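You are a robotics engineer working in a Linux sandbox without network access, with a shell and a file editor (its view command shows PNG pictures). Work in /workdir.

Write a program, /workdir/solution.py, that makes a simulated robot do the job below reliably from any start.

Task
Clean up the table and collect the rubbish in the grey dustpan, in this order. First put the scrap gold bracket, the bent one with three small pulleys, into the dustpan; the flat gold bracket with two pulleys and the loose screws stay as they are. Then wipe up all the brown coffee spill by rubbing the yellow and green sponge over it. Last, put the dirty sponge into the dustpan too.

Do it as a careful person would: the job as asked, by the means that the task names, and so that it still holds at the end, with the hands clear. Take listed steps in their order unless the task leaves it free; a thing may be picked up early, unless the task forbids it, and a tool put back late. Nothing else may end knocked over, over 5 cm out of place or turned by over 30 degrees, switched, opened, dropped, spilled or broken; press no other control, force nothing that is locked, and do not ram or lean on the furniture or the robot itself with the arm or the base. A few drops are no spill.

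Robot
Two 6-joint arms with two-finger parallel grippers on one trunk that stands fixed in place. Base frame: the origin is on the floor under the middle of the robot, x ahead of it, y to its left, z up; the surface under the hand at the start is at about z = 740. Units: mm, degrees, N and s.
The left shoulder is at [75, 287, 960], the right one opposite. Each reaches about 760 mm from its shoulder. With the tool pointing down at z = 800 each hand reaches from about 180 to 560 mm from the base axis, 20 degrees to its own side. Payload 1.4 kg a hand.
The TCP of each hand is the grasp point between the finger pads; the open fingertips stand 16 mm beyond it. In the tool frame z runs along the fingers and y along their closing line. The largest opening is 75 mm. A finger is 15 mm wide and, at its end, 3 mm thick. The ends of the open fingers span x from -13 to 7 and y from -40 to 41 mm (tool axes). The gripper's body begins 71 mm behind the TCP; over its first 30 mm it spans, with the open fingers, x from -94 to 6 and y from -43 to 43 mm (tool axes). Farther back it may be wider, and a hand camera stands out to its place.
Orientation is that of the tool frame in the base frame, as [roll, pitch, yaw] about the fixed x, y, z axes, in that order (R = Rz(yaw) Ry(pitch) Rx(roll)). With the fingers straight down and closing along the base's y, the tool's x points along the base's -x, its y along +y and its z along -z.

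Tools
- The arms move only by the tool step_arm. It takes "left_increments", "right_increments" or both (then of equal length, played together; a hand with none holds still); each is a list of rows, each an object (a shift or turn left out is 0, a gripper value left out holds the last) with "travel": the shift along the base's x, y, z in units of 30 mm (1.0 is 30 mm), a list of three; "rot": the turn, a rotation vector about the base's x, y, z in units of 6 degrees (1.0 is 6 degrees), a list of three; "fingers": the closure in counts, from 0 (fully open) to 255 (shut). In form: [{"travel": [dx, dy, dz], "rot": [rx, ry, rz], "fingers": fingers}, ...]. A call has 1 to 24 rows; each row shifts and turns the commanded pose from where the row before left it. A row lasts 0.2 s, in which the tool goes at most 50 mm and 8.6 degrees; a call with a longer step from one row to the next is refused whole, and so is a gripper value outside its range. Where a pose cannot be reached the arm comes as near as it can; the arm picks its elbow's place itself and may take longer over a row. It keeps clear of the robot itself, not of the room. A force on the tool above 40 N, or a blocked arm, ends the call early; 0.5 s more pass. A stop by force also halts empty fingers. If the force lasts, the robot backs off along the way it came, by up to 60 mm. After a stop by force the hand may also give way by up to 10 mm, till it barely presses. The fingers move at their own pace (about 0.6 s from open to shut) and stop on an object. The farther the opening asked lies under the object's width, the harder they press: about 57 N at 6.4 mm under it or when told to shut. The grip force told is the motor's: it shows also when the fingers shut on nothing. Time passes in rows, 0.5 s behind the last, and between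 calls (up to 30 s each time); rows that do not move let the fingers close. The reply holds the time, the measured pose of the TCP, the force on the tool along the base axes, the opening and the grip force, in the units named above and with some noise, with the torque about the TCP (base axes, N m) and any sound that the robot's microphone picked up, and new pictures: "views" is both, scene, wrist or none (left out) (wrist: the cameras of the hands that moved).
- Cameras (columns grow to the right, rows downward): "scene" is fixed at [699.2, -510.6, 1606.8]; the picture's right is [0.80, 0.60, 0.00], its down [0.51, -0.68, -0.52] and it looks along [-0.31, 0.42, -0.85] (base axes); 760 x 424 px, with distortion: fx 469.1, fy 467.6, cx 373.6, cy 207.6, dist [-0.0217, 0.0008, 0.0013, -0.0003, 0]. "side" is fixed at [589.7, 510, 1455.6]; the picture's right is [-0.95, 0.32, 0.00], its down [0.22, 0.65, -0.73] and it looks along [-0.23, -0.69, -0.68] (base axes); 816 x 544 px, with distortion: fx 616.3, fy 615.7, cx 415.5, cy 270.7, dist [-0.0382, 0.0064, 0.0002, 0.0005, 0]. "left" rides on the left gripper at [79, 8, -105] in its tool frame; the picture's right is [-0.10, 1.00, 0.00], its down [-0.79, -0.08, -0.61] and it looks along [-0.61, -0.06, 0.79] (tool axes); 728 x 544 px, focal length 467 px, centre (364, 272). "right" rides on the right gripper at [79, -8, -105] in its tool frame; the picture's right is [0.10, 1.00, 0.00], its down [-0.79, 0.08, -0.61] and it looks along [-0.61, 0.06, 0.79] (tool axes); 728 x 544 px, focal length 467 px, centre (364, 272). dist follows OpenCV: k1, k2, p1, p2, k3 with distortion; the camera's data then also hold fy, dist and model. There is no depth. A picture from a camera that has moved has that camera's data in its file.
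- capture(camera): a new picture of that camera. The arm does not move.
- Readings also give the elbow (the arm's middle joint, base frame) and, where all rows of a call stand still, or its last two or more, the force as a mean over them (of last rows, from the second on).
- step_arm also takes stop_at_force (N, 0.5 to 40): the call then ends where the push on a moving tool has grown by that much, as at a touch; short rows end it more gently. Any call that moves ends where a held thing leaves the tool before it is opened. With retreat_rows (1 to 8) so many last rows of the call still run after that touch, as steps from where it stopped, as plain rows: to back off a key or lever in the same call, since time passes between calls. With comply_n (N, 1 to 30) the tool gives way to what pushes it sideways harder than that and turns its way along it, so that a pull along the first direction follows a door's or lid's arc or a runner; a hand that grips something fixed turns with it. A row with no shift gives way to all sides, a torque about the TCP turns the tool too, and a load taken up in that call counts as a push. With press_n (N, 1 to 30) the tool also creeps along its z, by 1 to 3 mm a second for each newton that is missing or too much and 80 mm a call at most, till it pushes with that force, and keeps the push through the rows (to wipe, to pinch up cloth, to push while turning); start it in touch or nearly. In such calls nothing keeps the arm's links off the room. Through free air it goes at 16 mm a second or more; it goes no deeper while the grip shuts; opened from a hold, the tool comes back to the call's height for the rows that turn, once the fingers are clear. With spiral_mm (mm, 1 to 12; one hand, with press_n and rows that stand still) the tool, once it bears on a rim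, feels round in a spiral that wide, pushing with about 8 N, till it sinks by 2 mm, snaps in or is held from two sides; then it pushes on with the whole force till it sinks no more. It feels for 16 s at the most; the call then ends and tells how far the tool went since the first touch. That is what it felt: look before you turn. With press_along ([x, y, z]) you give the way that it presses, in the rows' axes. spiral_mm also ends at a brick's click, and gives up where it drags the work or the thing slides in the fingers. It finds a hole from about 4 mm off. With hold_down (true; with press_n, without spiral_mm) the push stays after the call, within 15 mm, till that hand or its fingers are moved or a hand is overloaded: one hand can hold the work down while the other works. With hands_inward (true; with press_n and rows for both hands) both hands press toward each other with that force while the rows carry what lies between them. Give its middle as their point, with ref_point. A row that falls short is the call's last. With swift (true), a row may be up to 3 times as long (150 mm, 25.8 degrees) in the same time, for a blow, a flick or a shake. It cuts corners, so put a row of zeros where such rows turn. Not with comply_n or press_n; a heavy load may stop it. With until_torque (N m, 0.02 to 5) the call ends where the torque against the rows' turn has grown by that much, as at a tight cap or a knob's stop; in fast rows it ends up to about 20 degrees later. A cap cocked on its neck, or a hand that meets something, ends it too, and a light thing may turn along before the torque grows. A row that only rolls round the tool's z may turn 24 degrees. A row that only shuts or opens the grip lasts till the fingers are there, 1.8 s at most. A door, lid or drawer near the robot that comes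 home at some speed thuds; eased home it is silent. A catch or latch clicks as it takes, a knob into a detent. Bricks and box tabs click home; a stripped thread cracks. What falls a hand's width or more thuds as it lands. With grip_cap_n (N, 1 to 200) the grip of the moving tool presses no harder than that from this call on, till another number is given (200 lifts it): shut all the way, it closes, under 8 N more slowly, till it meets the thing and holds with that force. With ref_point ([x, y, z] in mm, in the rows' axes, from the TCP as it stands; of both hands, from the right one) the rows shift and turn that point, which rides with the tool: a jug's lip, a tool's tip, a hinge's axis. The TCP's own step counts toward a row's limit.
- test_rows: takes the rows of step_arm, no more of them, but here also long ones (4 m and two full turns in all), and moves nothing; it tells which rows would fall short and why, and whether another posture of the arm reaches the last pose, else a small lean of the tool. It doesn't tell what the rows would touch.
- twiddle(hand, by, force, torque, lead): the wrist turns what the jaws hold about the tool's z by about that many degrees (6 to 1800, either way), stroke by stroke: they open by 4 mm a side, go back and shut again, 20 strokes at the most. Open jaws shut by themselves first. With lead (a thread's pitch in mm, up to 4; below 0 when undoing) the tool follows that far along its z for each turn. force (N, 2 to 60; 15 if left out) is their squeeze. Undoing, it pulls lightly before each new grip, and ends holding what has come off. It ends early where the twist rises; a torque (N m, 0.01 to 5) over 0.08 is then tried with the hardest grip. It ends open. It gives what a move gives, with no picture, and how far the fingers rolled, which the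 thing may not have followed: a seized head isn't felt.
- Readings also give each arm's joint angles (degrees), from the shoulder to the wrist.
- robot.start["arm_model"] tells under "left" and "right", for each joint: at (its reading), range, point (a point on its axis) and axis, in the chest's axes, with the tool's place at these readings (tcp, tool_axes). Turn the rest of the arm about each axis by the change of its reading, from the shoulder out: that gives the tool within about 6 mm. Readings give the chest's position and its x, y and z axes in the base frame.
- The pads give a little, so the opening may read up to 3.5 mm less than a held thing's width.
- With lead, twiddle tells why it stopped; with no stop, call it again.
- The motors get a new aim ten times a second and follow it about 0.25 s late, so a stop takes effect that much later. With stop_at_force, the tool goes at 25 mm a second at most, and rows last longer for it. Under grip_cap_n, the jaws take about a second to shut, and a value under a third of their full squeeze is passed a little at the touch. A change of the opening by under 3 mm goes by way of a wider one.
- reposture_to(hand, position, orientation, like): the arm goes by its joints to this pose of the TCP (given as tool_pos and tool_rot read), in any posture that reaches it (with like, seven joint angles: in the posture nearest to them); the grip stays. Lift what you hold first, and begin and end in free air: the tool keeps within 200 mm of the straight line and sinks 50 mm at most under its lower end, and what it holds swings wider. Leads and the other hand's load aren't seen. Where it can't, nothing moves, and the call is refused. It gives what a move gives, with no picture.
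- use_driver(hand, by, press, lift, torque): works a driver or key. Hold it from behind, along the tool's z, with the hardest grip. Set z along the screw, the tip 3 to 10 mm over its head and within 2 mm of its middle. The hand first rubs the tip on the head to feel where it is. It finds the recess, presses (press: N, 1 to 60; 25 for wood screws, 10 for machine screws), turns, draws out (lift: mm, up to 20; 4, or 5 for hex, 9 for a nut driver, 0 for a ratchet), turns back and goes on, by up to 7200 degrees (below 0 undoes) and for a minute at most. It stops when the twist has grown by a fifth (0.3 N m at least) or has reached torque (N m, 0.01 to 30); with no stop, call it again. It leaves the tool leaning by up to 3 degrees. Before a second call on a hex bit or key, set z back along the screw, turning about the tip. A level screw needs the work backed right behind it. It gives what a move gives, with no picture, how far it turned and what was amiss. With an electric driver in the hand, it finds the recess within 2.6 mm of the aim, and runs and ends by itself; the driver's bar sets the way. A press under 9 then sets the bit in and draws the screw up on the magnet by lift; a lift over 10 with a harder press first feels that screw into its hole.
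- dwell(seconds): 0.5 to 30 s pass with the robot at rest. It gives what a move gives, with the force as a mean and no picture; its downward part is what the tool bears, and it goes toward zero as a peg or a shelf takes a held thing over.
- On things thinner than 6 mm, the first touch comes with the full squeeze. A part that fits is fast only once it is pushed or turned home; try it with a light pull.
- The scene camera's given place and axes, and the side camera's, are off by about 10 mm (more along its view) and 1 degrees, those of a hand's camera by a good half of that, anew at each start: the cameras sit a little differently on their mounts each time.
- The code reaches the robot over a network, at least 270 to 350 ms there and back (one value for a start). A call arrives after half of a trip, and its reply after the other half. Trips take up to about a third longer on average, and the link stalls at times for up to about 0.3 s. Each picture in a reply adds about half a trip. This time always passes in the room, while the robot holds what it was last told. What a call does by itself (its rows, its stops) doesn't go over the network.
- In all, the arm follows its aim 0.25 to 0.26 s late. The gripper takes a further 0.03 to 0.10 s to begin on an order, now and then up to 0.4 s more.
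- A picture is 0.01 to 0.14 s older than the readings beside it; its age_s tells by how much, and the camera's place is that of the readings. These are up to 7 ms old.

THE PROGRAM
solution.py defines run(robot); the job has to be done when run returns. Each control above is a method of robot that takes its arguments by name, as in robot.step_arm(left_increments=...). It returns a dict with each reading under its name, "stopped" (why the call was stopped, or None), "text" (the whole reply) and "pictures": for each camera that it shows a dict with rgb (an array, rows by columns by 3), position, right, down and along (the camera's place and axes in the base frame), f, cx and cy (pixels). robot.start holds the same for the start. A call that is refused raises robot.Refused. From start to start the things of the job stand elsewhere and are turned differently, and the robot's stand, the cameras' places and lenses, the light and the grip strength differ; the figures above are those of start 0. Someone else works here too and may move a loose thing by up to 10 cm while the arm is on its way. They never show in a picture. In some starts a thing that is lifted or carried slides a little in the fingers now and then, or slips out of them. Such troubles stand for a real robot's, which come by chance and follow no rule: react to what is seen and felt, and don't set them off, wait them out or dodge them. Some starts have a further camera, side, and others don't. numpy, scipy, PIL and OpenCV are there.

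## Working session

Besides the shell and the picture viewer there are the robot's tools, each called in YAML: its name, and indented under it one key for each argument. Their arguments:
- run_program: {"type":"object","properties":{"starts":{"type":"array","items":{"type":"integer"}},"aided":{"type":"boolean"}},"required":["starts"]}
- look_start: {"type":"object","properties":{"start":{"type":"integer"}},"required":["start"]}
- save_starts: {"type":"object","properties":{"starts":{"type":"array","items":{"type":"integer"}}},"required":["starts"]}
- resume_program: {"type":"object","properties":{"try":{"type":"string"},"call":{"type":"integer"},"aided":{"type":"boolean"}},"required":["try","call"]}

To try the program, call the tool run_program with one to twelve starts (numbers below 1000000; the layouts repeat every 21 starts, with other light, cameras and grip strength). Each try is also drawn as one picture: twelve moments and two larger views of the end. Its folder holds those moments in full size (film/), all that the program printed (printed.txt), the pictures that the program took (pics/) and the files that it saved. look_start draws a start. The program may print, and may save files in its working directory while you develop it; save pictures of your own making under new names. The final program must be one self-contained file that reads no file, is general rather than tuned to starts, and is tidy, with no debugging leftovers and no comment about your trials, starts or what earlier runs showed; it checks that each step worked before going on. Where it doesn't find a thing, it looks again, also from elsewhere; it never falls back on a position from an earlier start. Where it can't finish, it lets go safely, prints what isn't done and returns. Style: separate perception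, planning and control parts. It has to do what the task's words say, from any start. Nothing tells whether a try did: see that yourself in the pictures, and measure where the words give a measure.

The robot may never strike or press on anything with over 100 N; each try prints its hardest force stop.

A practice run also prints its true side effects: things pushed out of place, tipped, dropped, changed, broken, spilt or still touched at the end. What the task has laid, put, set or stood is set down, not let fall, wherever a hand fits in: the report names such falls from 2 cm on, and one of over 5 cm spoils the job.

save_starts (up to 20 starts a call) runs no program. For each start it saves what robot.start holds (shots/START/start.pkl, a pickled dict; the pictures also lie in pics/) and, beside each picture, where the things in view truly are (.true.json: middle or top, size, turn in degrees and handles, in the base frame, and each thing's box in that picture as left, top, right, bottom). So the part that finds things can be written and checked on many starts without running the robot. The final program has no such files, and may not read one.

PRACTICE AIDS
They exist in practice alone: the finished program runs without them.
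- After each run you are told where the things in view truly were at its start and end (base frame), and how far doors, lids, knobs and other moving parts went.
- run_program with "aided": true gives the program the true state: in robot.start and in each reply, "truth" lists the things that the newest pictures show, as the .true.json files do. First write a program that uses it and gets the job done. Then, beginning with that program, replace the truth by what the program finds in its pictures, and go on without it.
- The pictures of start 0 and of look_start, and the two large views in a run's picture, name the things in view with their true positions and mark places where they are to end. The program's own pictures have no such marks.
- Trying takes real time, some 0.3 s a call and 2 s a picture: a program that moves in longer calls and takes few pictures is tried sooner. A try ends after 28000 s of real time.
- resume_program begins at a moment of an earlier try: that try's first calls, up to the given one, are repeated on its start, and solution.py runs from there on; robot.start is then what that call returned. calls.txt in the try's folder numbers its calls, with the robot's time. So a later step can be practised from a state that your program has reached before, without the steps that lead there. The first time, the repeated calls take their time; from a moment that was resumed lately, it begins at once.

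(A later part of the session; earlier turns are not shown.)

View /workdir/dev/pics/a.png

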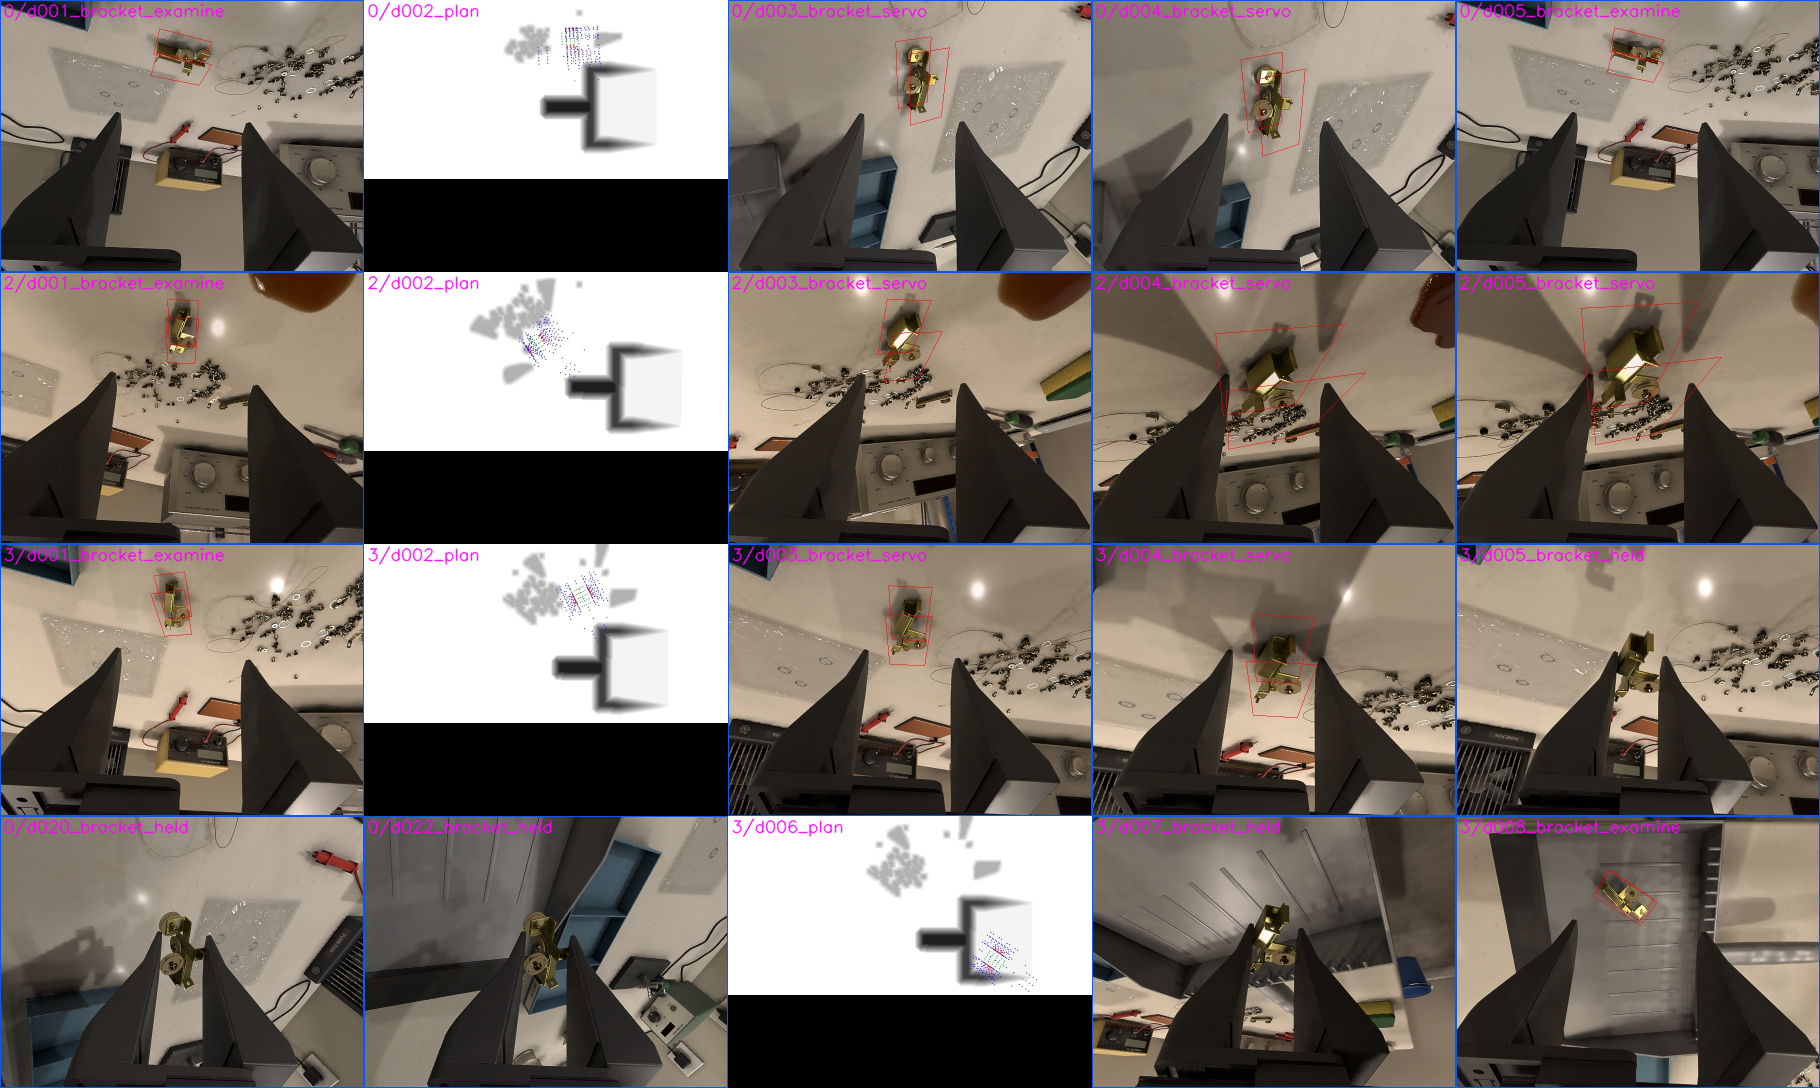

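```bash
cd /workdir/dev; wc -l p?.py dbg.py; cat p0.py; cat build.sh
```

```text
  238 p0.py
  344 p1.py
  248 p2.py
  519 p3.py
   60 dbg.py
 1409 total
"""Cleans up a workbench with a two-armed robot.

The bent three-pulley bracket goes into the dustpan, the coffee is rubbed up with the sponge, and
the sponge follows the bracket. Units are mm, degrees and N, in the robot's base frame.
"""
from dataclasses import dataclass, replace
from typing import Callable

import cv2
import numpy as np
from scipy.ndimage import maximum_filter1d
from scipy.optimize import least_squares, minimize
from scipy.spatial.transform import Rotation

TABLE_Z = 740.0
WORK_LOW, WORK_HIGH = np.array([220.0, -640.0]), np.array([790.0, 520.0])
UP = np.array([0.0, 0.0, 1.0])
LEVEL = np.array([1.0, 1.0, 0.0])

# The arm's links, and places on the hand in tool axes.
SHOULDER_OFFSET, UPPER_ARM, FOREARM, WRIST_LINK = 20.0, 264.0, 252.3, 74.0
FINGERS_DOWN = np.diag([-1.0, 1.0, -1.0])
WRIST = np.array([-44.3, 0.0, -166.0])
PAD_MIDDLE = np.array([-4.0, 0.0, 4.0])
OPEN_FINGERTIPS = np.array([[8.0, -40.0, 16.0], [8.0, 40.0, 16.0]])
FULL_OPENING = 75.0
# Cuts through a finger: z, least x, greatest x, thickness.
FINGER_CUTS = np.array([[-64, -92, 9, 28], [-46, -92, 9, 26], [-20, -38, 8, 15], [16, -12, 7, 3]])

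SPONGE_SIZE = (94.0, 64.0, 32.0)
SPONGE_CORNER = 7.5
BRACKET_HEIGHT = 27.0
# The bent bracket's outline is wider than this, the flat one's slimmer.
BENT_WIDTH = 21.0
CLUTTER_HEIGHT = 22.0

# The dustpan in its own axes: x runs from the handle to the lip, z up from the table.
PAN_FRONT, PAN_LIP, PAN_SLOPE, PAN_BACK, PAN_HANDLE = 171.0, 129.0, 8.0, -43.0, -171.0
PAN_HALF_WIDTH, PAN_HANDLE_HALF_WIDTH = 121.0, 12.0
PAN_FLOOR, PAN_WALL, PAN_HANDLE_BOTTOM, PAN_HANDLE_TOP = 3.0, 55.0, 41.0, 64.0

HOVER_CLEARANCE = 20.0
TRAVEL_CLEARANCE = 25.0
WIPE_OVERLAP = 16.0
# How far under the table's surface the soft arm is aimed while it rubs.
WIPE_DEPTH = 12.0
GRIP_FORCE = 25.0
ATTEMPTS = 8


# --------------------------------------------------------------------------------------------------
# Geometry
# --------------------------------------------------------------------------------------------------

def turn(axes, angles):
    """Rotation matrices for angles about moving axes, such as "ZXY"."""
    return Rotation.from_euler(axes, angles, degrees=True).as_matrix()


def turn_by(vector):
    return Rotation.from_rotvec(vector, degrees=True).as_matrix()


def heading(yaw):
    return np.array([np.cos(np.radians(yaw)), np.sin(np.radians(yaw)), 0.0])


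def apart(a, b):
    """The distance between places as seen from above."""
    return np.linalg.norm(np.asarray(a)[..., :2] - np.asarray(b)[..., :2], axis=-1)


def skew(a, b):
    """The signed angle between two lines, given by their directions."""
    return (a - b + 90) % 180 - 90


def at_height(point, z):
    return np.array([point[0], point[1], z], float)


def combinations(*values):
    return np.stack(np.meshgrid(*values, indexing="ij"), -1).reshape(-1, len(values)).astype(float)


def in_work_area(point):
    return bool(np.all(point[:2] > WORK_LOW) and np.all(point[:2] < WORK_HIGH))


def flat_area(points):
    return cv2.contourArea(np.float32(points[:, :2]))


def flat_hull(points):
    return points[cv2.convexHull(np.float32(points[:, :2]), returnPoints=False)[:, 0]]


class Grid:
    """A top-down raster of a part of the table: rows run along x, columns along y."""

    def __init__(self, low, high, cell):
        self.low, self.cell = np.asarray(low, float), cell
        self.shape = tuple(np.ceil((high - self.low) / cell).astype(int))
        self.xy = self.low + cell * np.moveaxis(np.indices(self.shape), 0, -1)

    def points(self, z=TABLE_Z):
        return np.dstack([self.xy, np.full(self.shape, z)])

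    def sample(self, layer, points):
        index = np.rint((points[..., :2] - self.low) / self.cell).astype(int)
        index = np.clip(index, 0, np.array(self.shape) - 1)
        return layer[index[..., 0], index[..., 1]]


BENCH = Grid(WORK_LOW, WORK_HIGH, 2.5)


@dataclass
class Pose:
    """A pose of the tool, or a stack of them."""

    position: np.ndarray
    rotation: np.ndarray

    def __getitem__(self, index):
        return Pose(self.position[index], self.rotation[index])

    def shifted(self, shift):
        return Pose(self.position + shift, self.rotation)

    def turned(self, rotation, about):
        return Pose(about + rotation @ (self.position - about), rotation @ self.rotation)

    def drawn_back(self, height):
        """Moved back along the fingers until it stands that much higher."""
        return self.shifted(self.rotation[..., 2] * height / self.rotation[..., 2:, 2])

    def to_base(self, points):
        return self.position[..., None, :] + points @ np.swapaxes(self.rotation, -1, -2)

    def to_tool(self, points):
        return (points - self.position) @ self.rotation

    def way_to(self, other):
        """The shift and the rotation vector that lead to another pose."""
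        rotation = Rotation.from_matrix(other.rotation @ self.rotation.T)
        return other.position - self.position, rotation.as_rotvec(degrees=True)


@dataclass
class Thing:
    """An upright box round something seen; yaw is the direction of its length."""

    centre: np.ndarray
    yaw: float
    size: tuple
    whole: bool = True

    def points(self, count=2):
        unit = combinations(*[np.linspace(-0.5, 0.5, count)] * 2, [-0.5, 0.5])
        return self.centre + (unit * self.size) @ turn("Z", self.yaw).T

    def inside(self, points):
        """How far places lie within its outline; negative outside."""
        local = (points - self.centre) @ turn("Z", self.yaw)
        return np.min(np.array(self.size[:2]) / 2 - np.abs(local[..., :2]), axis=-1)


@dataclass
class Spill:
    centre: np.ndarray
    outline: np.ndarray
    whole: bool


@dataclass
class Dustpan:
    origin: np.ndarray
    yaw: float

    def to_base(self, points):
        return self.origin + np.asarray(points, float) @ turn("Z", self.yaw).T

    def to_own(self, points):
        return (points - self.origin) @ turn("Z", self.yaw)

    @property
    def centre(self):
        return self.to_base([(PAN_BACK + PAN_LIP) / 2, 0, 0])

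    def holds(self, point):
        x, y, _ = self.to_own(point)
        return PAN_BACK < x < PAN_LIP and abs(y) < PAN_HALF_WIDTH

    def parts(self):
        """The corners of its body, its handle and its lip."""
        sides = (-PAN_HALF_WIDTH, PAN_HALF_WIDTH)
        profile = ((PAN_FRONT, 0), (PAN_SLOPE, PAN_WALL), (PAN_BACK, PAN_WALL), (PAN_BACK, 0))
        body = [(x, y, z) for x, z in profile for y in sides]
        ends = ((PAN_BACK, PAN_HANDLE_BOTTOM + 7), (PAN_HANDLE, PAN_HANDLE_TOP - 7))
        handle = [(x, y * PAN_HANDLE_HALF_WIDTH, z + rise)
                  for x, z in ends for y, rise in ((-1, 0), (1, 0), (0, -7), (0, 7))]
        lip = [(x, y, 1) for x in (PAN_LIP, PAN_FRONT) for y in sides]
        return [self.to_base(part) for part in (body, handle, lip)]

    def heights(self, points, with_handle=True):
        """How far its walls and its handle rise over the table at these places."""
        own = self.to_own(points)
        x, y = own[..., 0], np.abs(own[..., 1])
        body = (x > PAN_BACK) & (x < PAN_FRONT) & (y < PAN_HALF_WIDTH)
        side = np.interp(x, [PAN_SLOPE, PAN_FRONT], [PAN_WALL, PAN_FLOOR])
        handle = (x > PAN_HANDLE) & (x <= PAN_BACK) & (y < PAN_HANDLE_HALF_WIDTH) & with_handle
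        parts = [handle, body & (x < PAN_BACK + 12), body & (y > PAN_HALF_WIDTH - 5), body]
        return np.select(parts, [PAN_HANDLE_TOP, PAN_WALL, side, PAN_FLOOR])


def finger_points(opening, side):
    """Points on the faces of one finger, in tool axes."""
    points = []
    for z in (16, 8, 0, -10, -20, -33, -46, -64):
        least, most, thickness = (np.interp(z, FINGER_CUTS[:, 0], cut) for cut in FINGER_CUTS.T[1:])
        across = np.linspace(least, most, 2 + int((most - least) / 14))
        points.append(combinations(across, side * (opening / 2 + np.array([0, thickness])), [z]))
    return np.vstack(points)


def hand_parts(opening):
    """Points on the two fingers, the gripper's body, the wrist and the camera, in tool axes."""
    body = combinations(np.linspace(-94, 8, 4), np.linspace(-66, 66, 5), [-62, -85])
    wrist = combinations([-85, -10], [-40, 40], [-85, -240])
    camera = np.vstack([combinations([72, 100], [-22, 0, 22], [-100, -128]), [[20, 0, -130]]])
    return [finger_points(opening, -1), finger_points(opening, 1), body, wrist, camera]


def hand_points(opening):
    return np.vstack(hand_parts(opening))


#!/bin/bash
cd /workdir/dev
if [ "$1" = final ]; then cat p0.py p1.py p2.py p3.py | grep -v '#D$' > ../solution.py
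else cat p0.py p1.py p2.py p3.py dbg.py > ../solution.py; fi
python -m py_compile ../solution.py && wc -l ../solution.py
```

```bash
cd /workdir/dev; cat p1.py
```

```text
# --------------------------------------------------------------------------------------------------
# Perception
# --------------------------------------------------------------------------------------------------

def disc(radius):
    size = 2 * max(1, int(round(radius))) + 1
    return cv2.getStructuringElement(cv2.MORPH_ELLIPSE, (size, size))


def opened(mask, radius):
    return cv2.morphologyEx(np.uint8(mask), cv2.MORPH_OPEN, disc(radius))


def closed(mask, radius):
    return cv2.morphologyEx(np.uint8(mask), cv2.MORPH_CLOSE, disc(radius))


def grown(mask, radius):
    return cv2.dilate(np.uint8(mask), disc(radius)) > 0


def picture_axes(picture):
    return np.column_stack([picture["right"], picture["down"], picture["along"]])


class View:
    """A picture with its camera's place, and its colours measured against the table's own."""

    def __init__(self, picture, origin, axes, white=None):
        self.origin, self.axes = np.asarray(origin, float), axes
        self.focal = np.array([picture["f"], picture.get("fy", picture["f"])])
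        self.middle = np.array([picture["cx"], picture["cy"]]) - 0.5
        self.radial = np.asarray(picture.get("dist", (0.0, 0.0)), float)[:2]
        rgb = cv2.GaussianBlur(np.asarray(picture["rgb"], np.float32), (0, 0), 0.8)
        self.visible = np.zeros(rgb.shape[:2], np.uint8)
        self.visible[1:-1, 1:-1] = 1
        table = self._table_colour(rgb)
        self.white = table / table.mean() if white is None else white
        logs = np.log(rgb / self.white + 6).astype(np.float32)
        self.red = logs[..., 0] - logs[..., 1]
        self.yellow = logs[..., 1] - logs[..., 2]
        self.warm = self.red + self.yellow
        self.light = (rgb.mean(axis=2) / table.mean()).astype(np.float32)

    def _table_colour(self, rgb):
        grid = Grid(WORK_LOW, WORK_HIGH, 6.0)
        colours = self.top_down(rgb, grid)[self.top_down(self.visible, grid) > 0]
        if len(colours) < 100:
            colours = rgb[::8, ::8].reshape(-1, 3)
        light = colours.sum(axis=1)
        return np.median(colours[light >= np.median(light)], axis=0) + 1e-3

    def _stretch(self, flat):
        squared = np.minimum(np.sum(flat ** 2, axis=-1, keepdims=True), 2.0)
        return 1 + self.radial[0] * squared + self.radial[1] * squared ** 2

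    def project(self, points):
        local = (np.asarray(points, float) - self.origin) @ self.axes
        flat = local[..., :2] / np.maximum(local[..., 2:], 5.0)
        return flat * self._stretch(flat) * self.focal + self.middle

    def rays(self, pixels):
        flat = bent = (np.asarray(pixels, float) - self.middle) / self.focal
        for _ in range(3):
            flat = bent / self._stretch(flat)
        return np.concatenate([flat, np.ones_like(flat[..., :1])], axis=-1) @ self.axes.T

    def to_plane(self, pixels, z=TABLE_Z):
        rays = self.rays(pixels)
        return self.origin + rays * (z - self.origin[2]) / np.minimum(rays[..., 2:], -1e-3)

    def top_down(self, layer, grid, z=TABLE_Z):
        pixels = self.project(grid.points(z)).astype(np.float32)
        return cv2.remap(layer, pixels[..., 0], pixels[..., 1], cv2.INTER_LINEAR)

    def pixel_size(self, point):
        return (point - self.origin) @ self.axes[:, 2] / self.focal[0]

    def silhouette(self, *parts):
        """A mask of convex parts, each given by its corners."""
        mask = np.zeros_like(self.visible)
        for corners in parts:
            pixels = np.clip(self.project(corners), -4000, 4000)
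            cv2.fillConvexPoly(mask, cv2.convexHull(np.int32(pixels * 4)), 1, shift=2)
        return mask

    def hide(self, parts, margin):
        self.visible[grown(self.silhouette(*parts), margin)] = 0

    def outlines(self, mask):
        """The outline of each patch of a mask, and which of its points are true edges."""
        clear = cv2.erode(self.visible, disc(2))
        found, _ = cv2.findContours(np.uint8(mask) & self.visible, cv2.RETR_EXTERNAL,
                                    cv2.CHAIN_APPROX_NONE)
        found = [outline[:, 0] for outline in found if len(outline) >= 12]
        return [(outline, clear[outline[:, 1], outline[:, 0]] > 0) for outline in found]

    def coffee(self):
        return (self.red > 0.2) & (self.yellow > self.red) & (self.yellow < 3.5 * self.red)

    def green(self):
        return (self.red < -0.15) & (self.yellow > 0.08)

    def gold(self):
        return (self.yellow > 0.15) & (np.abs(self.red) < 0.06 + 0.18 * self.yellow)


def principal_box(points, smear):
    """Centre, direction, length and width of an outline that a slanting view has smeared."""
    moments = cv2.moments(np.float32(points[:, :2]))
    spread = np.array([[moments["mu20"], moments["mu11"]], [moments["mu11"], moments["mu02"]]])
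    spread = spread / moments["m00"] - np.outer(smear[:2], smear[:2]) / 16
    yaw = np.degrees(np.arctan2(2 * spread[0, 1], spread[0, 0] - spread[1, 1])) / 2
    axes = turn("Z", yaw)
    local = points @ axes
    length, width, _ = np.sqrt(np.maximum(np.ptp(local, axis=0) ** 2 - (smear @ axes) ** 2, 0))
    return axes @ (local.min(axis=0) + local.max(axis=0)) / 2, yaw, length, width


def find_spills(view):
    """The largest puddle of coffee, together with the smaller ones round it."""
    patches = [(view.to_plane(outline), true.all())
               for outline, true in view.outlines(opened(view.coffee(), 1))]
    patches = [patch for patch in patches if in_work_area(patch[0].mean(axis=0))]
    largest = max((points for points, _ in patches), key=flat_area, default=None)
    if largest is None or flat_area(largest) < 300:
        return []
    patches = [patch for patch in patches if apart(patch[0][::4, None], largest[::4]).min() < 15]
    outline = flat_hull(np.vstack([points for points, _ in patches]))
    moments = cv2.moments(np.float32(outline[:, :2]))
    centre = np.array([moments["m10"] / moments["m00"], moments["m01"] / moments["m00"], TABLE_Z])
    return [Spill(centre, outline, all(whole for _, whole in patches))]


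def find_stains(view, spill):
    """Places round a wiped spill that are still tinted, and the share of it that is in sight."""
    grid = Grid(spill.outline.min(axis=0)[:2] - 50, spill.outline.max(axis=0)[:2] + 50, 1.0)
    wetted = cv2.fillConvexPoly(np.zeros(grid.shape, np.uint8),
                                np.int32((spill.outline[:, :2] - grid.low)[:, ::-1].copy()), 1)
    seen = ~grown(view.top_down(view.visible, grid) == 0, 3)
    if not seen[wetted > 0].any():
        return np.empty((0, 3)), 0.0
    # Shadows are slightly warmer than the lit table; the second term cancels that.
    tint = view.warm + 0.1 * np.log(np.clip(view.light, 0.3, 1.0))
    tint = cv2.GaussianBlur(view.top_down(tint, grid), (0, 0), 1.2)
    tint -= np.median(tint[seen])
    foreign = grown(opened(view.top_down(np.uint8(view.green() | view.gold()), grid), 2), 8)
    film = opened(tint > 0.04, 2) & grown(wetted, 8)
    drops = (tint > 0.12) & (view.top_down(view.red, grid) > 0.07) & grown(wetted, 40)
    return grid.points()[(film | drops) & seen & ~foreign > 0], float(seen[wetted > 0].mean())


def fit_sponge(view, pixels, size, corner):
    """Fits a rounded box on the table to edge pixels; gives it and its mean misfit."""
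    levels = np.array([view.to_plane(pixels, TABLE_Z + z) for z in np.linspace(1, size[2], 9)])
    core = np.array(size[:2]) / 2 - corner

    def misfit(pose):
        x, y, yaw, swell = pose
        beyond = np.abs((levels - [x, y, 0]) @ turn("Z", yaw))[..., :2] - core
        distance = np.linalg.norm(np.maximum(beyond, 0), axis=-1) + np.minimum(beyond.max(-1), 0)
        return np.append(distance.min(axis=0) - corner - swell, [swell / 2] * (len(pixels) // 4))

    x, y, _ = levels[4].mean(axis=0)
    best = min((least_squares(misfit, [x, y, yaw, 0.0], loss="soft_l1", max_nfev=30)
                for yaw in (0.0, 45.0, 90.0, 135.0)), key=lambda fit: fit.cost)
    sponge = Thing(at_height(best.x, TABLE_Z + size[2] / 2), best.x[2], size)
    return sponge, float(np.mean(np.abs(best.fun)))


def find_sponges(view):
    """Patches with the sponge's colours and shape, lying flat or on a long side; best first."""
    green, yellow = view.green(), view.gold() & (view.yellow > 0.3)
    length, width, height = SPONGE_SIZE
    found = []
    for outline, true in view.outlines(opened(closed(green | yellow, 2), 2)):
        points = view.to_plane(outline, TABLE_Z + height / 2)
        middle = points.mean(axis=0)
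        if not in_work_area(middle) or not 2500 < flat_area(points) < 25000 or true.sum() < 20:
            continue
        pad = opened(cv2.fillPoly(np.zeros_like(view.visible), [outline], 1) & green, 1) > 0
        if pad.any() and np.median(view.yellow[pad] / -view.red[pad]) > 0.85:
            continue
        pixels = outline[true][::max(1, true.sum() // 120)]
        flat = fit_sponge(view, pixels, SPONGE_SIZE, SPONGE_CORNER)
        on_edge = fit_sponge(view, pixels, (length, height, width), 2.0)
        sponge, misfit = on_edge if on_edge[1] < 0.5 * flat[1] else flat
        mottling = np.std(np.log(view.light[pad])) if pad.any() else 0.2
        if misfit < 6.0:
            found.append((misfit + 10 * mottling, replace(sponge, whole=true.mean() > 0.6)))
    return [sponge for _, sponge in sorted(found, key=lambda pair: pair[0])]


def find_brackets(view):
    """Gold patches of a bracket's size, glints included; the stoutest first."""
    foreign = grown(opened(view.green() | view.coffee(), 1), 3)
    gold = view.gold() & (view.light > 0.08)
    glints = (view.light > 1.3 * cv2.blur(view.light, (41, 41))) & (view.light > 1.15)
    found = []
    for outline, true in view.outlines(opened(closed(gold | glints & grown(gold, 3), 1), 1)):
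        points = view.to_plane(outline, TABLE_Z + BRACKET_HEIGHT / 2)
        if not 280 < flat_area(points) < 3500 or foreign[outline[:, 1], outline[:, 0]].mean() > 0.25:
            continue
        ray = view.rays(outline.mean(axis=0))
        centre, yaw, length, width = principal_box(points, 0.75 * BRACKET_HEIGHT * ray / ray[2])
        inside = cv2.fillPoly(np.zeros_like(view.visible), [outline], 1) > 0
        if in_work_area(centre) and 35 < length < 120 and view.yellow[inside].mean() > 0.19:
            found.append(Thing(centre, yaw, (length, width, BRACKET_HEIGHT), true.mean() > 0.9))
    return sorted(found, key=lambda thing: -thing.size[1])


def find_dustpans(view):
    """Matches the dustpan's silhouette to what is bluer than the table, and its lip to the dark."""
    warm = cv2.GaussianBlur(view.warm, (0, 0), 1.0)
    known = view.visible * ~(view.green() | view.gold())
    grey = np.float32(np.minimum(np.interp(warm, [-0.3, -0.22, -0.05, -0.02], [-1, 1, 1, -1]),
                                 np.interp(view.light, [0.22, 0.4], [-0.5, 1])) * known)
    black = np.float32(np.minimum(np.interp(warm, [-0.3, -0.2, 0, 0.05], [-1, 2, 2, -1]),
                                  np.interp(view.light, [0.38, 0.6], [1.5, -1])) * known)

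    def agreement(pose):
        """The mean agreement and the number of pixels for the body, the handle and the lip."""
        parts = Dustpan(at_height(pose, TABLE_Z), pose[2]).parts()
        body, handle, lip = (view.silhouette(part) & known for part in parts)
        pairs = ((grey, cv2.subtract(body, lip)), (grey, cv2.subtract(handle, body)), (black, lip))
        return np.array([(cv2.mean(tone, mask)[0], cv2.countNonZero(mask)) for tone, mask in pairs])

    def mismatch(pose):
        return -np.prod(agreement(pose), axis=1) @ [1.0, 2.0, 1.0]

    likeness = cv2.blur(view.top_down(grey, BENCH, TABLE_Z + 15).clip(0), (79, 79),
                        borderType=cv2.BORDER_CONSTANT)
    middle = BENCH.xy.reshape(-1, 2)[np.argmax(likeness)]
    guesses = [np.append(middle - (PAN_LIP + PAN_BACK) / 2 * heading(yaw)[:2], yaw)
               for yaw in range(0, 360, 10)]
    guesses = [min(quarter, key=mismatch) for quarter in np.array_split(guesses, 4)]
    steps = np.vstack([np.zeros(3), np.diag([15.0, 15.0, 8.0])])
    best = min((minimize(mismatch, guess, method="Nelder-Mead",
                         options={"initial_simplex": guess + steps, "xatol": 0.3, "fatol": 5})
                for guess in guesses), key=lambda fit: fit.fun)
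    pan = Dustpan(at_height(best.x, TABLE_Z), best.x[2])
    in_sight = view.top_down(view.visible, BENCH)[pan.heights(BENCH.points()) > 0]
    body, _, lip = agreement(best.x)[:, 0]
    note("pan", pan.origin, pan.yaw, in_sight.mean(), body, lip)  #D
    return [pan] if in_sight.size and in_sight.mean() > 0.6 and body > 0.35 and lip > 0.3 else []


def find_clutter(view, known_parts):
    """Where the bench shows anything but bare table and the known parts, and where it was seen."""
    size = view.pixel_size(view.to_plane(view.middle * [1.0, 0.6]))
    around = cv2.morphologyEx(view.light, cv2.MORPH_CLOSE, disc(np.clip(5 / size, 2, 12)))
    odd = (view.light < 0.7 * around) | (view.light < 0.3) | (np.abs(view.warm) > 0.16)
    seen = (view.visible > 0) & ~grown(view.silhouette(*known_parts), 3 / size)
    spread = max(1, round(BENCH.cell / size))
    share = cv2.blur(np.float32(odd & seen), (spread, spread))
    return view.top_down(share, BENCH, TABLE_Z + 3) > 0.15, view.top_down(view.visible, BENCH) > 0


def find_fingertips(views, expected):
    """The pixels of both open fingertips: the tops of what stays dark in all the views."""
    light = np.max([view.light for view in views], axis=0)
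    tips = []
    for column, row in np.int32(expected):
        left, top = column - 70, row - 50
        dark = np.uint8(light[top:top + 150, left:left + 140] < 0.62)
        _, labels, stats, _ = cv2.connectedComponentsWithStats(dark)
        if len(stats) < 2:
            return None
        rows, columns = np.nonzero(labels == 1 + np.argmax(stats[1:, cv2.CC_STAT_AREA]))
        if rows.min() == 0 or np.sum(rows == rows.min() + 12) > 30:
            return None
        tips.append((left + columns[rows < rows.min() + 4].mean(), top + rows.min() - 0.5))
    return np.array(tips)


@dataclass
class Shot:
    """A hand camera's picture with the tool's pose and opening as they were read."""

    picture: dict
    pose: Pose
    opening: float


class HandEye:
    """Corrects an arm's readings for the tilt and sag of its hand and the seat of its camera."""

    def __init__(self, shot):
        self.mount = shot.pose.to_tool(np.asarray(shot.picture["position"], float))
        self.axes = shot.pose.rotation.T @ picture_axes(shot.picture)
        self.tilt, self.sag, self.white = np.eye(3), 0.0, None

    def corrected(self, pose):
        return Pose(pose.position - self.sag * UP, self.tilt @ pose.rotation)

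    def as_read(self, pose):
        return Pose(pose.position + self.sag * UP, self.tilt.T @ pose.rotation)

    def _camera(self, shot):
        pose = self.corrected(shot.pose)
        return pose.position + pose.rotation @ self.mount, pose.rotation @ self.axes

    def view(self, shot):
        view = View(shot.picture, *self._camera(shot), self.white)
        view.hide(hand_parts(shot.opening)[:3], 5)
        return view

    def seat_camera(self, shots):
        """Places the camera on the hand so that the open fingertips appear where they are seen."""
        views = [self.view(shot) for shot in shots]
        self.white = np.median([view.white for view in views], axis=0)
        pose = self.corrected(shots[0].pose)
        tips = find_fingertips(views, views[0].project(pose.to_base(OPEN_FINGERTIPS)))
        note("tips", tips)  #D
        if tips is not None:
            rays = views[0].rays(tips) @ pose.rotation
            rays /= rays[:, 2:]
            depth = np.ptp(OPEN_FINGERTIPS[:, 1]) / np.linalg.norm(rays[1] - rays[0])
            mount = OPEN_FINGERTIPS.mean(axis=0) - depth * rays.mean(axis=0)
            note("mount", mount - self.mount)  #D
            if np.linalg.norm(mount - self.mount) < 25:
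                self.mount = mount

    def level(self, shots):
        """Finds the tilt that puts the spill at one place in all the shots, and gives the spill."""
        views = [(shot, self.view(shot)) for shot in shots]
        sightings = [(shot, view, view.project(spill.centre))
                     for shot, view in views for spill in find_spills(view) if spill.whole]
        if len(sightings) < 3:
            return None

        def scatter(tilt):
            self.tilt = turn_by(tilt)
            for shot, view, _ in sightings:
                view.origin, view.axes = self._camera(shot)
            places = np.array([view.to_plane(pixel) for _, view, pixel in sightings])
            return np.append((places - places.mean(axis=0)) / 2.0, tilt / 6.0)

        fit = least_squares(scatter, np.full(3, 0.1))
        scatter(fit.x)
        note("tilt", fit.x, fit.fun * 2)  #D
        return next(iter(find_spills(sightings[-1][1])), None)
```

```bash
cd /workdir/dev; cat p2.py
```

```text
# --------------------------------------------------------------------------------------------------
# Planning
# --------------------------------------------------------------------------------------------------

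@dataclass(frozen=True)
class Kind:
    """How one kind of thing is recognised, gripped and laid in the dustpan."""

    name: str
    find: Callable
    skews: tuple       # allowed angles between the thing's length and the finger pads
    slants: tuple      # allowed slopes of the closing line
    tip_height: float  # of the fingertips over the table while they grip
    squeeze: float     # the opening asked while it is held, as a share of its width
    pan_places: tuple  # offsets from the dustpan's middle line


BRACKET = Kind("bracket", find_brackets, (0, -12, 12, -24, 24, 80, 90, 100),
               (0, -8, 8, -16, 16, -24, 24), 1.0, 0.0, (-62, 62))
SPONGE = Kind("sponge", find_sponges, (0,), (0, -6, 6, -12, 12), 8.0, 0.56, (-40, -20, 0, 20, 40))


class Reach:
    """The postures of one arm: azimuth, then pitch, swing and roll of the wrist."""

    def __init__(self, base):
        self.base = base

    @staticmethod
    def rotation(azimuth, pitch=0.0, swing=0.0, roll=0.0):
        angles = np.stack(np.broadcast_arrays(azimuth, -pitch, swing, roll), axis=-1)
        return turn("ZYX", angles[..., :3]) @ turn("XYZ", angles[..., 1:] * UP) @ FINGERS_DOWN

    def azimuth(self, point):
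        offset = point - self.base
        return np.degrees(np.arctan2(offset[..., 1], offset[..., 0]))

    def posture(self, pose):
        azimuth = self.azimuth(pose.position + pose.rotation @ WRIST)
        frame = self.rotation(azimuth) @ FINGERS_DOWN
        wrist = np.swapaxes(frame, -1, -2) @ pose.rotation @ FINGERS_DOWN
        pitch, swing, roll = Rotation.from_matrix(wrist).as_euler("YXZ", degrees=True).T
        return np.array([azimuth, -pitch, swing, roll])

    def slack(self, pose):
        """About how many mm are left before the arm is stretched or a joint is at its stop."""
        _, pitch, swing, roll = self.posture(pose)
        wrist = pose.position + pose.rotation @ WRIST
        out = apart(wrist, self.base) - SHOULDER_OFFSET - WRIST_LINK * np.sin(np.radians(pitch))
        up = wrist[..., 2] - self.base[2] + WRIST_LINK * np.cos(np.radians(pitch))
        span = np.hypot(out, up)
        cosine = (span ** 2 + FOREARM ** 2 - UPPER_ARM ** 2) / (2 * span * FOREARM)
        forearm = np.degrees(np.arctan2(up, out) - np.arccos(np.clip(cosine, -1, 1)))
        angles = [87 - np.abs(76.2 + forearm - pitch), 75 - np.abs(swing), 116 - np.abs(roll)]
        return np.min([510 - span, out - 120, 2 * np.min(angles, axis=0)], axis=0)

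    def strain(self, *poses):
        """The cost of working at these poses; infinite where one is out of reach."""
        slack = np.min([self.slack(pose) for pose in poses], axis=0)
        return np.where(slack < 0, np.inf, 0.2 * np.maximum(20 - slack, 0))


class Terrain:
    """How high the things on the bench reach, with sloping margins round them."""

    def __init__(self, pan, clutter, things=(), with_handle=True):
        points = BENCH.points()
        heights = np.where(clutter, CLUTTER_HEIGHT, 0.0)
        if pan is None:
            heights[:] = PAN_HANDLE_TOP
        else:
            walls = pan.heights(points, with_handle)
            heights = np.where(grown(walls > 0, 3), walls, heights)
        for thing in things:
            heights = np.maximum(heights, thing.size[2] * (thing.inside(points) > 0))
        heights = cv2.dilate(np.float32(heights), disc(1))
        for step in range(10):
            neighbours = disc(1) if step % 2 else np.ones((3, 3), np.uint8)
            heights = np.maximum(heights, cv2.dilate(heights, neighbours) - 2 * BENCH.cell)
        self.heights = heights

    def depth(self, pose, body, least=0.0):
        """How deep points of the tool dip into the terrain, which is taken as at least so high."""
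        points = pose.to_base(body)
        heights = np.maximum(BENCH.sample(self.heights, points), least)
        return np.max(TABLE_Z + heights - points[..., 2], axis=-1)


@dataclass
class Grasp:
    """A pose of the hand round a thing that rests on the bench."""

    kind: Kind
    thing: Thing
    pose: Pose
    opening: float
    cost: float = 0.0

    @property
    def squeezed(self):
        return self.kind.squeeze * self.thing.size[1]

    def load(self):
        return self.pose.to_tool(self.thing.points(5))

    def poses_for(self, centres, yaws):
        """The hand's poses when the thing is stood at these places with these directions."""
        turns = turn("XYZ", np.multiply.outer(yaws - self.thing.yaw, UP))
        return self.pose.turned(turns, self.thing.centre).shifted((centres - self.thing.centre) * LEVEL)

    def moved(self, centre, yaw, cost=0.0):
        thing = replace(self.thing, centre=at_height(centre, self.thing.centre[2]), yaw=yaw)
        return replace(self, thing=thing, pose=self.poses_for(centre, yaw), cost=cost)


def visiting_strain(reach, pose):
    """The cost of coming down to a pose, touching the bench there and leaving again."""
    return reach.strain(pose.shifted(-15 * UP), pose.shifted(25 * UP), pose.drawn_back(70))


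def plan_grasps(reach, kind, thing, terrain):
    """The grasps that one arm can reach, from the cheapest on."""
    offset, flip, slant, pitch = combinations(kind.skews, [0, 180], kind.slants, range(-12, 43, 6)).T
    angles = np.column_stack([thing.yaw + offset + flip, slant, -pitch])
    poses = Pose(np.zeros_like(angles), turn("ZXY", angles) @ FINGERS_DOWN)
    length, width, _ = thing.size
    across = np.hypot(length * np.sin(np.radians(offset)), width * np.cos(np.radians(offset)))
    openings = np.minimum(across + 22, FULL_OPENING)
    costs = 0.15 * np.abs(pitch) + 0.5 * np.abs(slant) + 0.2 * np.minimum(np.abs(offset), 70)
    poses.position[:] = (thing.centre - poses.rotation @ PAD_MIDDLE) * LEVEL
    for opening in np.unique(openings):
        chosen, body = openings == opening, hand_points(opening)
        lowest = poses[chosen].to_base(body)[..., 2].min(axis=1)
        poses.position[chosen, 2] = TABLE_Z + kind.tip_height - lowest
        costs[chosen] += np.maximum(terrain.depth(poses[chosen], body) + kind.tip_height, 0)
    costs += visiting_strain(reach, poses)
    return [Grasp(kind, thing, poses[index], openings[index], costs[index])
            for index in np.argsort(costs) if np.isfinite(costs[index])]


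def plan_set_downs(reach, grasp, places, terrain):
    """The ways to stand a held thing at one of the places, from the cheapest on."""
    index, yaws = combinations(range(len(places)), range(-180, 180, 15)).T
    centres = places[np.int32(index)]
    poses = grasp.poses_for(centres, grasp.thing.yaw + yaws)
    body = np.vstack([hand_points(grasp.opening), grasp.load()])
    costs = visiting_strain(reach, poses) + 0.01 * np.abs(reach.posture(poses)[3])
    for stray in [np.zeros(3)] + [14 * heading(yaw) for yaw in range(0, 360, 90)]:
        costs += 0.3 * np.maximum(terrain.depth(poses.shifted(stray), body) - PAN_FLOOR, 0)
    return [grasp.moved(centres[index], grasp.thing.yaw + yaws[index], costs[index])
            for index in np.argsort(costs)[:60] if np.isfinite(costs[index])]


def pan_places(pan, kind):
    return pan.to_base(combinations([40, 28, 52], kind.pan_places, [0]))


@dataclass
class Wipe:
    stroke_ends: Pose
    cost: float


def plan_wipes(reach, grasp, dirt, terrain, ground):
    """Zigzags that carry the sponge out over all the dirt, from the cheapest on.

    The hand has to clear the terrain; the sponge, which fits under the dustpan's handle, the ground.
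    """
    zigzag = combinations([-1, 0, 1], [-1, 1], [0])
    shares = np.linspace(1, 0, 9)
    hand, load = hand_points(grasp.squeezed), grasp.load()
    wipes = []
    for yaw in grasp.thing.yaw + np.arange(-180, 180, 15):
        axes = turn("Z", yaw)
        local = dirt @ axes
        middle = axes @ (local.min(axis=0) + local.max(axis=0)) / 2
        span = np.maximum((np.ptp(local, axis=0) - grasp.thing.size) / 2 + WIPE_OVERLAP, [12, 25, 0])
        ends = middle + (zigzag * span) @ axes.T
        if np.isinf(reach.strain(grasp.poses_for(middle, yaw))):
            continue
        options = middle + np.multiply.outer(shares, ends - middle)
        poses = grasp.poses_for(options.reshape(-1, 3), np.full(options.size // 3, yaw))
        strains = reach.strain(poses.shifted(-WIPE_DEPTH * UP)).reshape(len(shares), -1)
        depths = np.maximum(terrain.depth(poses, hand), ground.depth(poses, load) - 1)
        free = np.isfinite(strains) & (depths.reshape(strains.shape) <= 0)
        if not free.any(axis=0).all():
            continue
        chosen = free.argmax(axis=0), np.arange(len(ends))
        overlap = np.max([Thing(end, yaw, grasp.thing.size).inside(dirt) for end in options[chosen]], 0)
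        poses = grasp.poses_for(options[chosen], np.full(len(ends), yaw))
        cost = (max(WIPE_OVERLAP - overlap.min(), 0) + strains[chosen].max()
                + 0.02 * np.abs(reach.posture(poses)[3]).mean())
        wipes.append(Wipe(poses, cost))
    return sorted(wipes, key=lambda wipe: wipe.cost)


def choose_grasp(grasps, plan_uses):
    """The grasp that is cheapest together with the best use that can be made of it."""
    best = None
    for grasp in grasps[:25]:
        if best is not None and grasp.cost > best.cost - 1:
            break
        for use in plan_uses(grasp)[:1]:
            if best is None or grasp.cost + use.cost < best.cost:
                best = replace(grasp, cost=grasp.cost + use.cost)
    return best


def plan_look(reach, mount, target, distance, aside=0.0):
    """The steepest pose from which the hand's camera sees a place beyond the fingertips."""
    sight = turn("Y", -22) @ UP + [0, aside, 0]
    pitch, farther = combinations(range(-20, 56, 5), [0, 40, 80, 140, 220, 320]).T
    rotations = reach.rotation(reach.azimuth(target), pitch)
    offsets = mount + np.outer(distance + farther, sight)
    poses = Pose(target - np.einsum("nij,nj->ni", rotations, offsets), rotations)
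    too_low = poses.position[:, 2] < TABLE_Z + 90
    costs = pitch + 0.15 * farther + 10 * np.maximum(10 - reach.slack(poses), 0) + 500 * too_low
    return poses[np.argmin(costs)]


def plan_rest(reach):
    position = reach.base + [230, 0.1 * reach.base[1], 20]
    return Pose(position, reach.rotation(reach.azimuth(position)))


def plan_travel(reach, start, goal, body, terrain):
    """Poses along the straight way to a goal, raised where the terrain requires it."""
    first, last = reach.posture(start), reach.posture(goal)
    count = 2 + int(max(apart(start.position, goal.position) / 20, np.abs(last - first).max() / 7))
    poses = Pose(np.linspace(start.position, goal.position, count),
                 reach.rotation(*np.linspace(first, last, count).T))
    lifts = np.maximum(terrain.depth(poses, body, CLUTTER_HEIGHT) + TRAVEL_CLEARANCE, 0)
    poses = poses.shifted(np.outer(maximum_filter1d(lifts, 5), UP))
    return [poses[index] for index in range(count)]


def plan_rows(start, poses, stride):
    """Cuts a way into poses that lie no more than one row apart."""
    steps = []
    for pose in poses:
        shift, rotation = start.way_to(pose)
        count = 1 + int(max(np.linalg.norm(shift) / stride, np.linalg.norm(rotation) / 8))
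        steps += [Pose(start.position + share * shift, turn_by(share * rotation) @ start.rotation)
                  for share in np.arange(1, count + 1) / count]
        start = pose
    return steps
```

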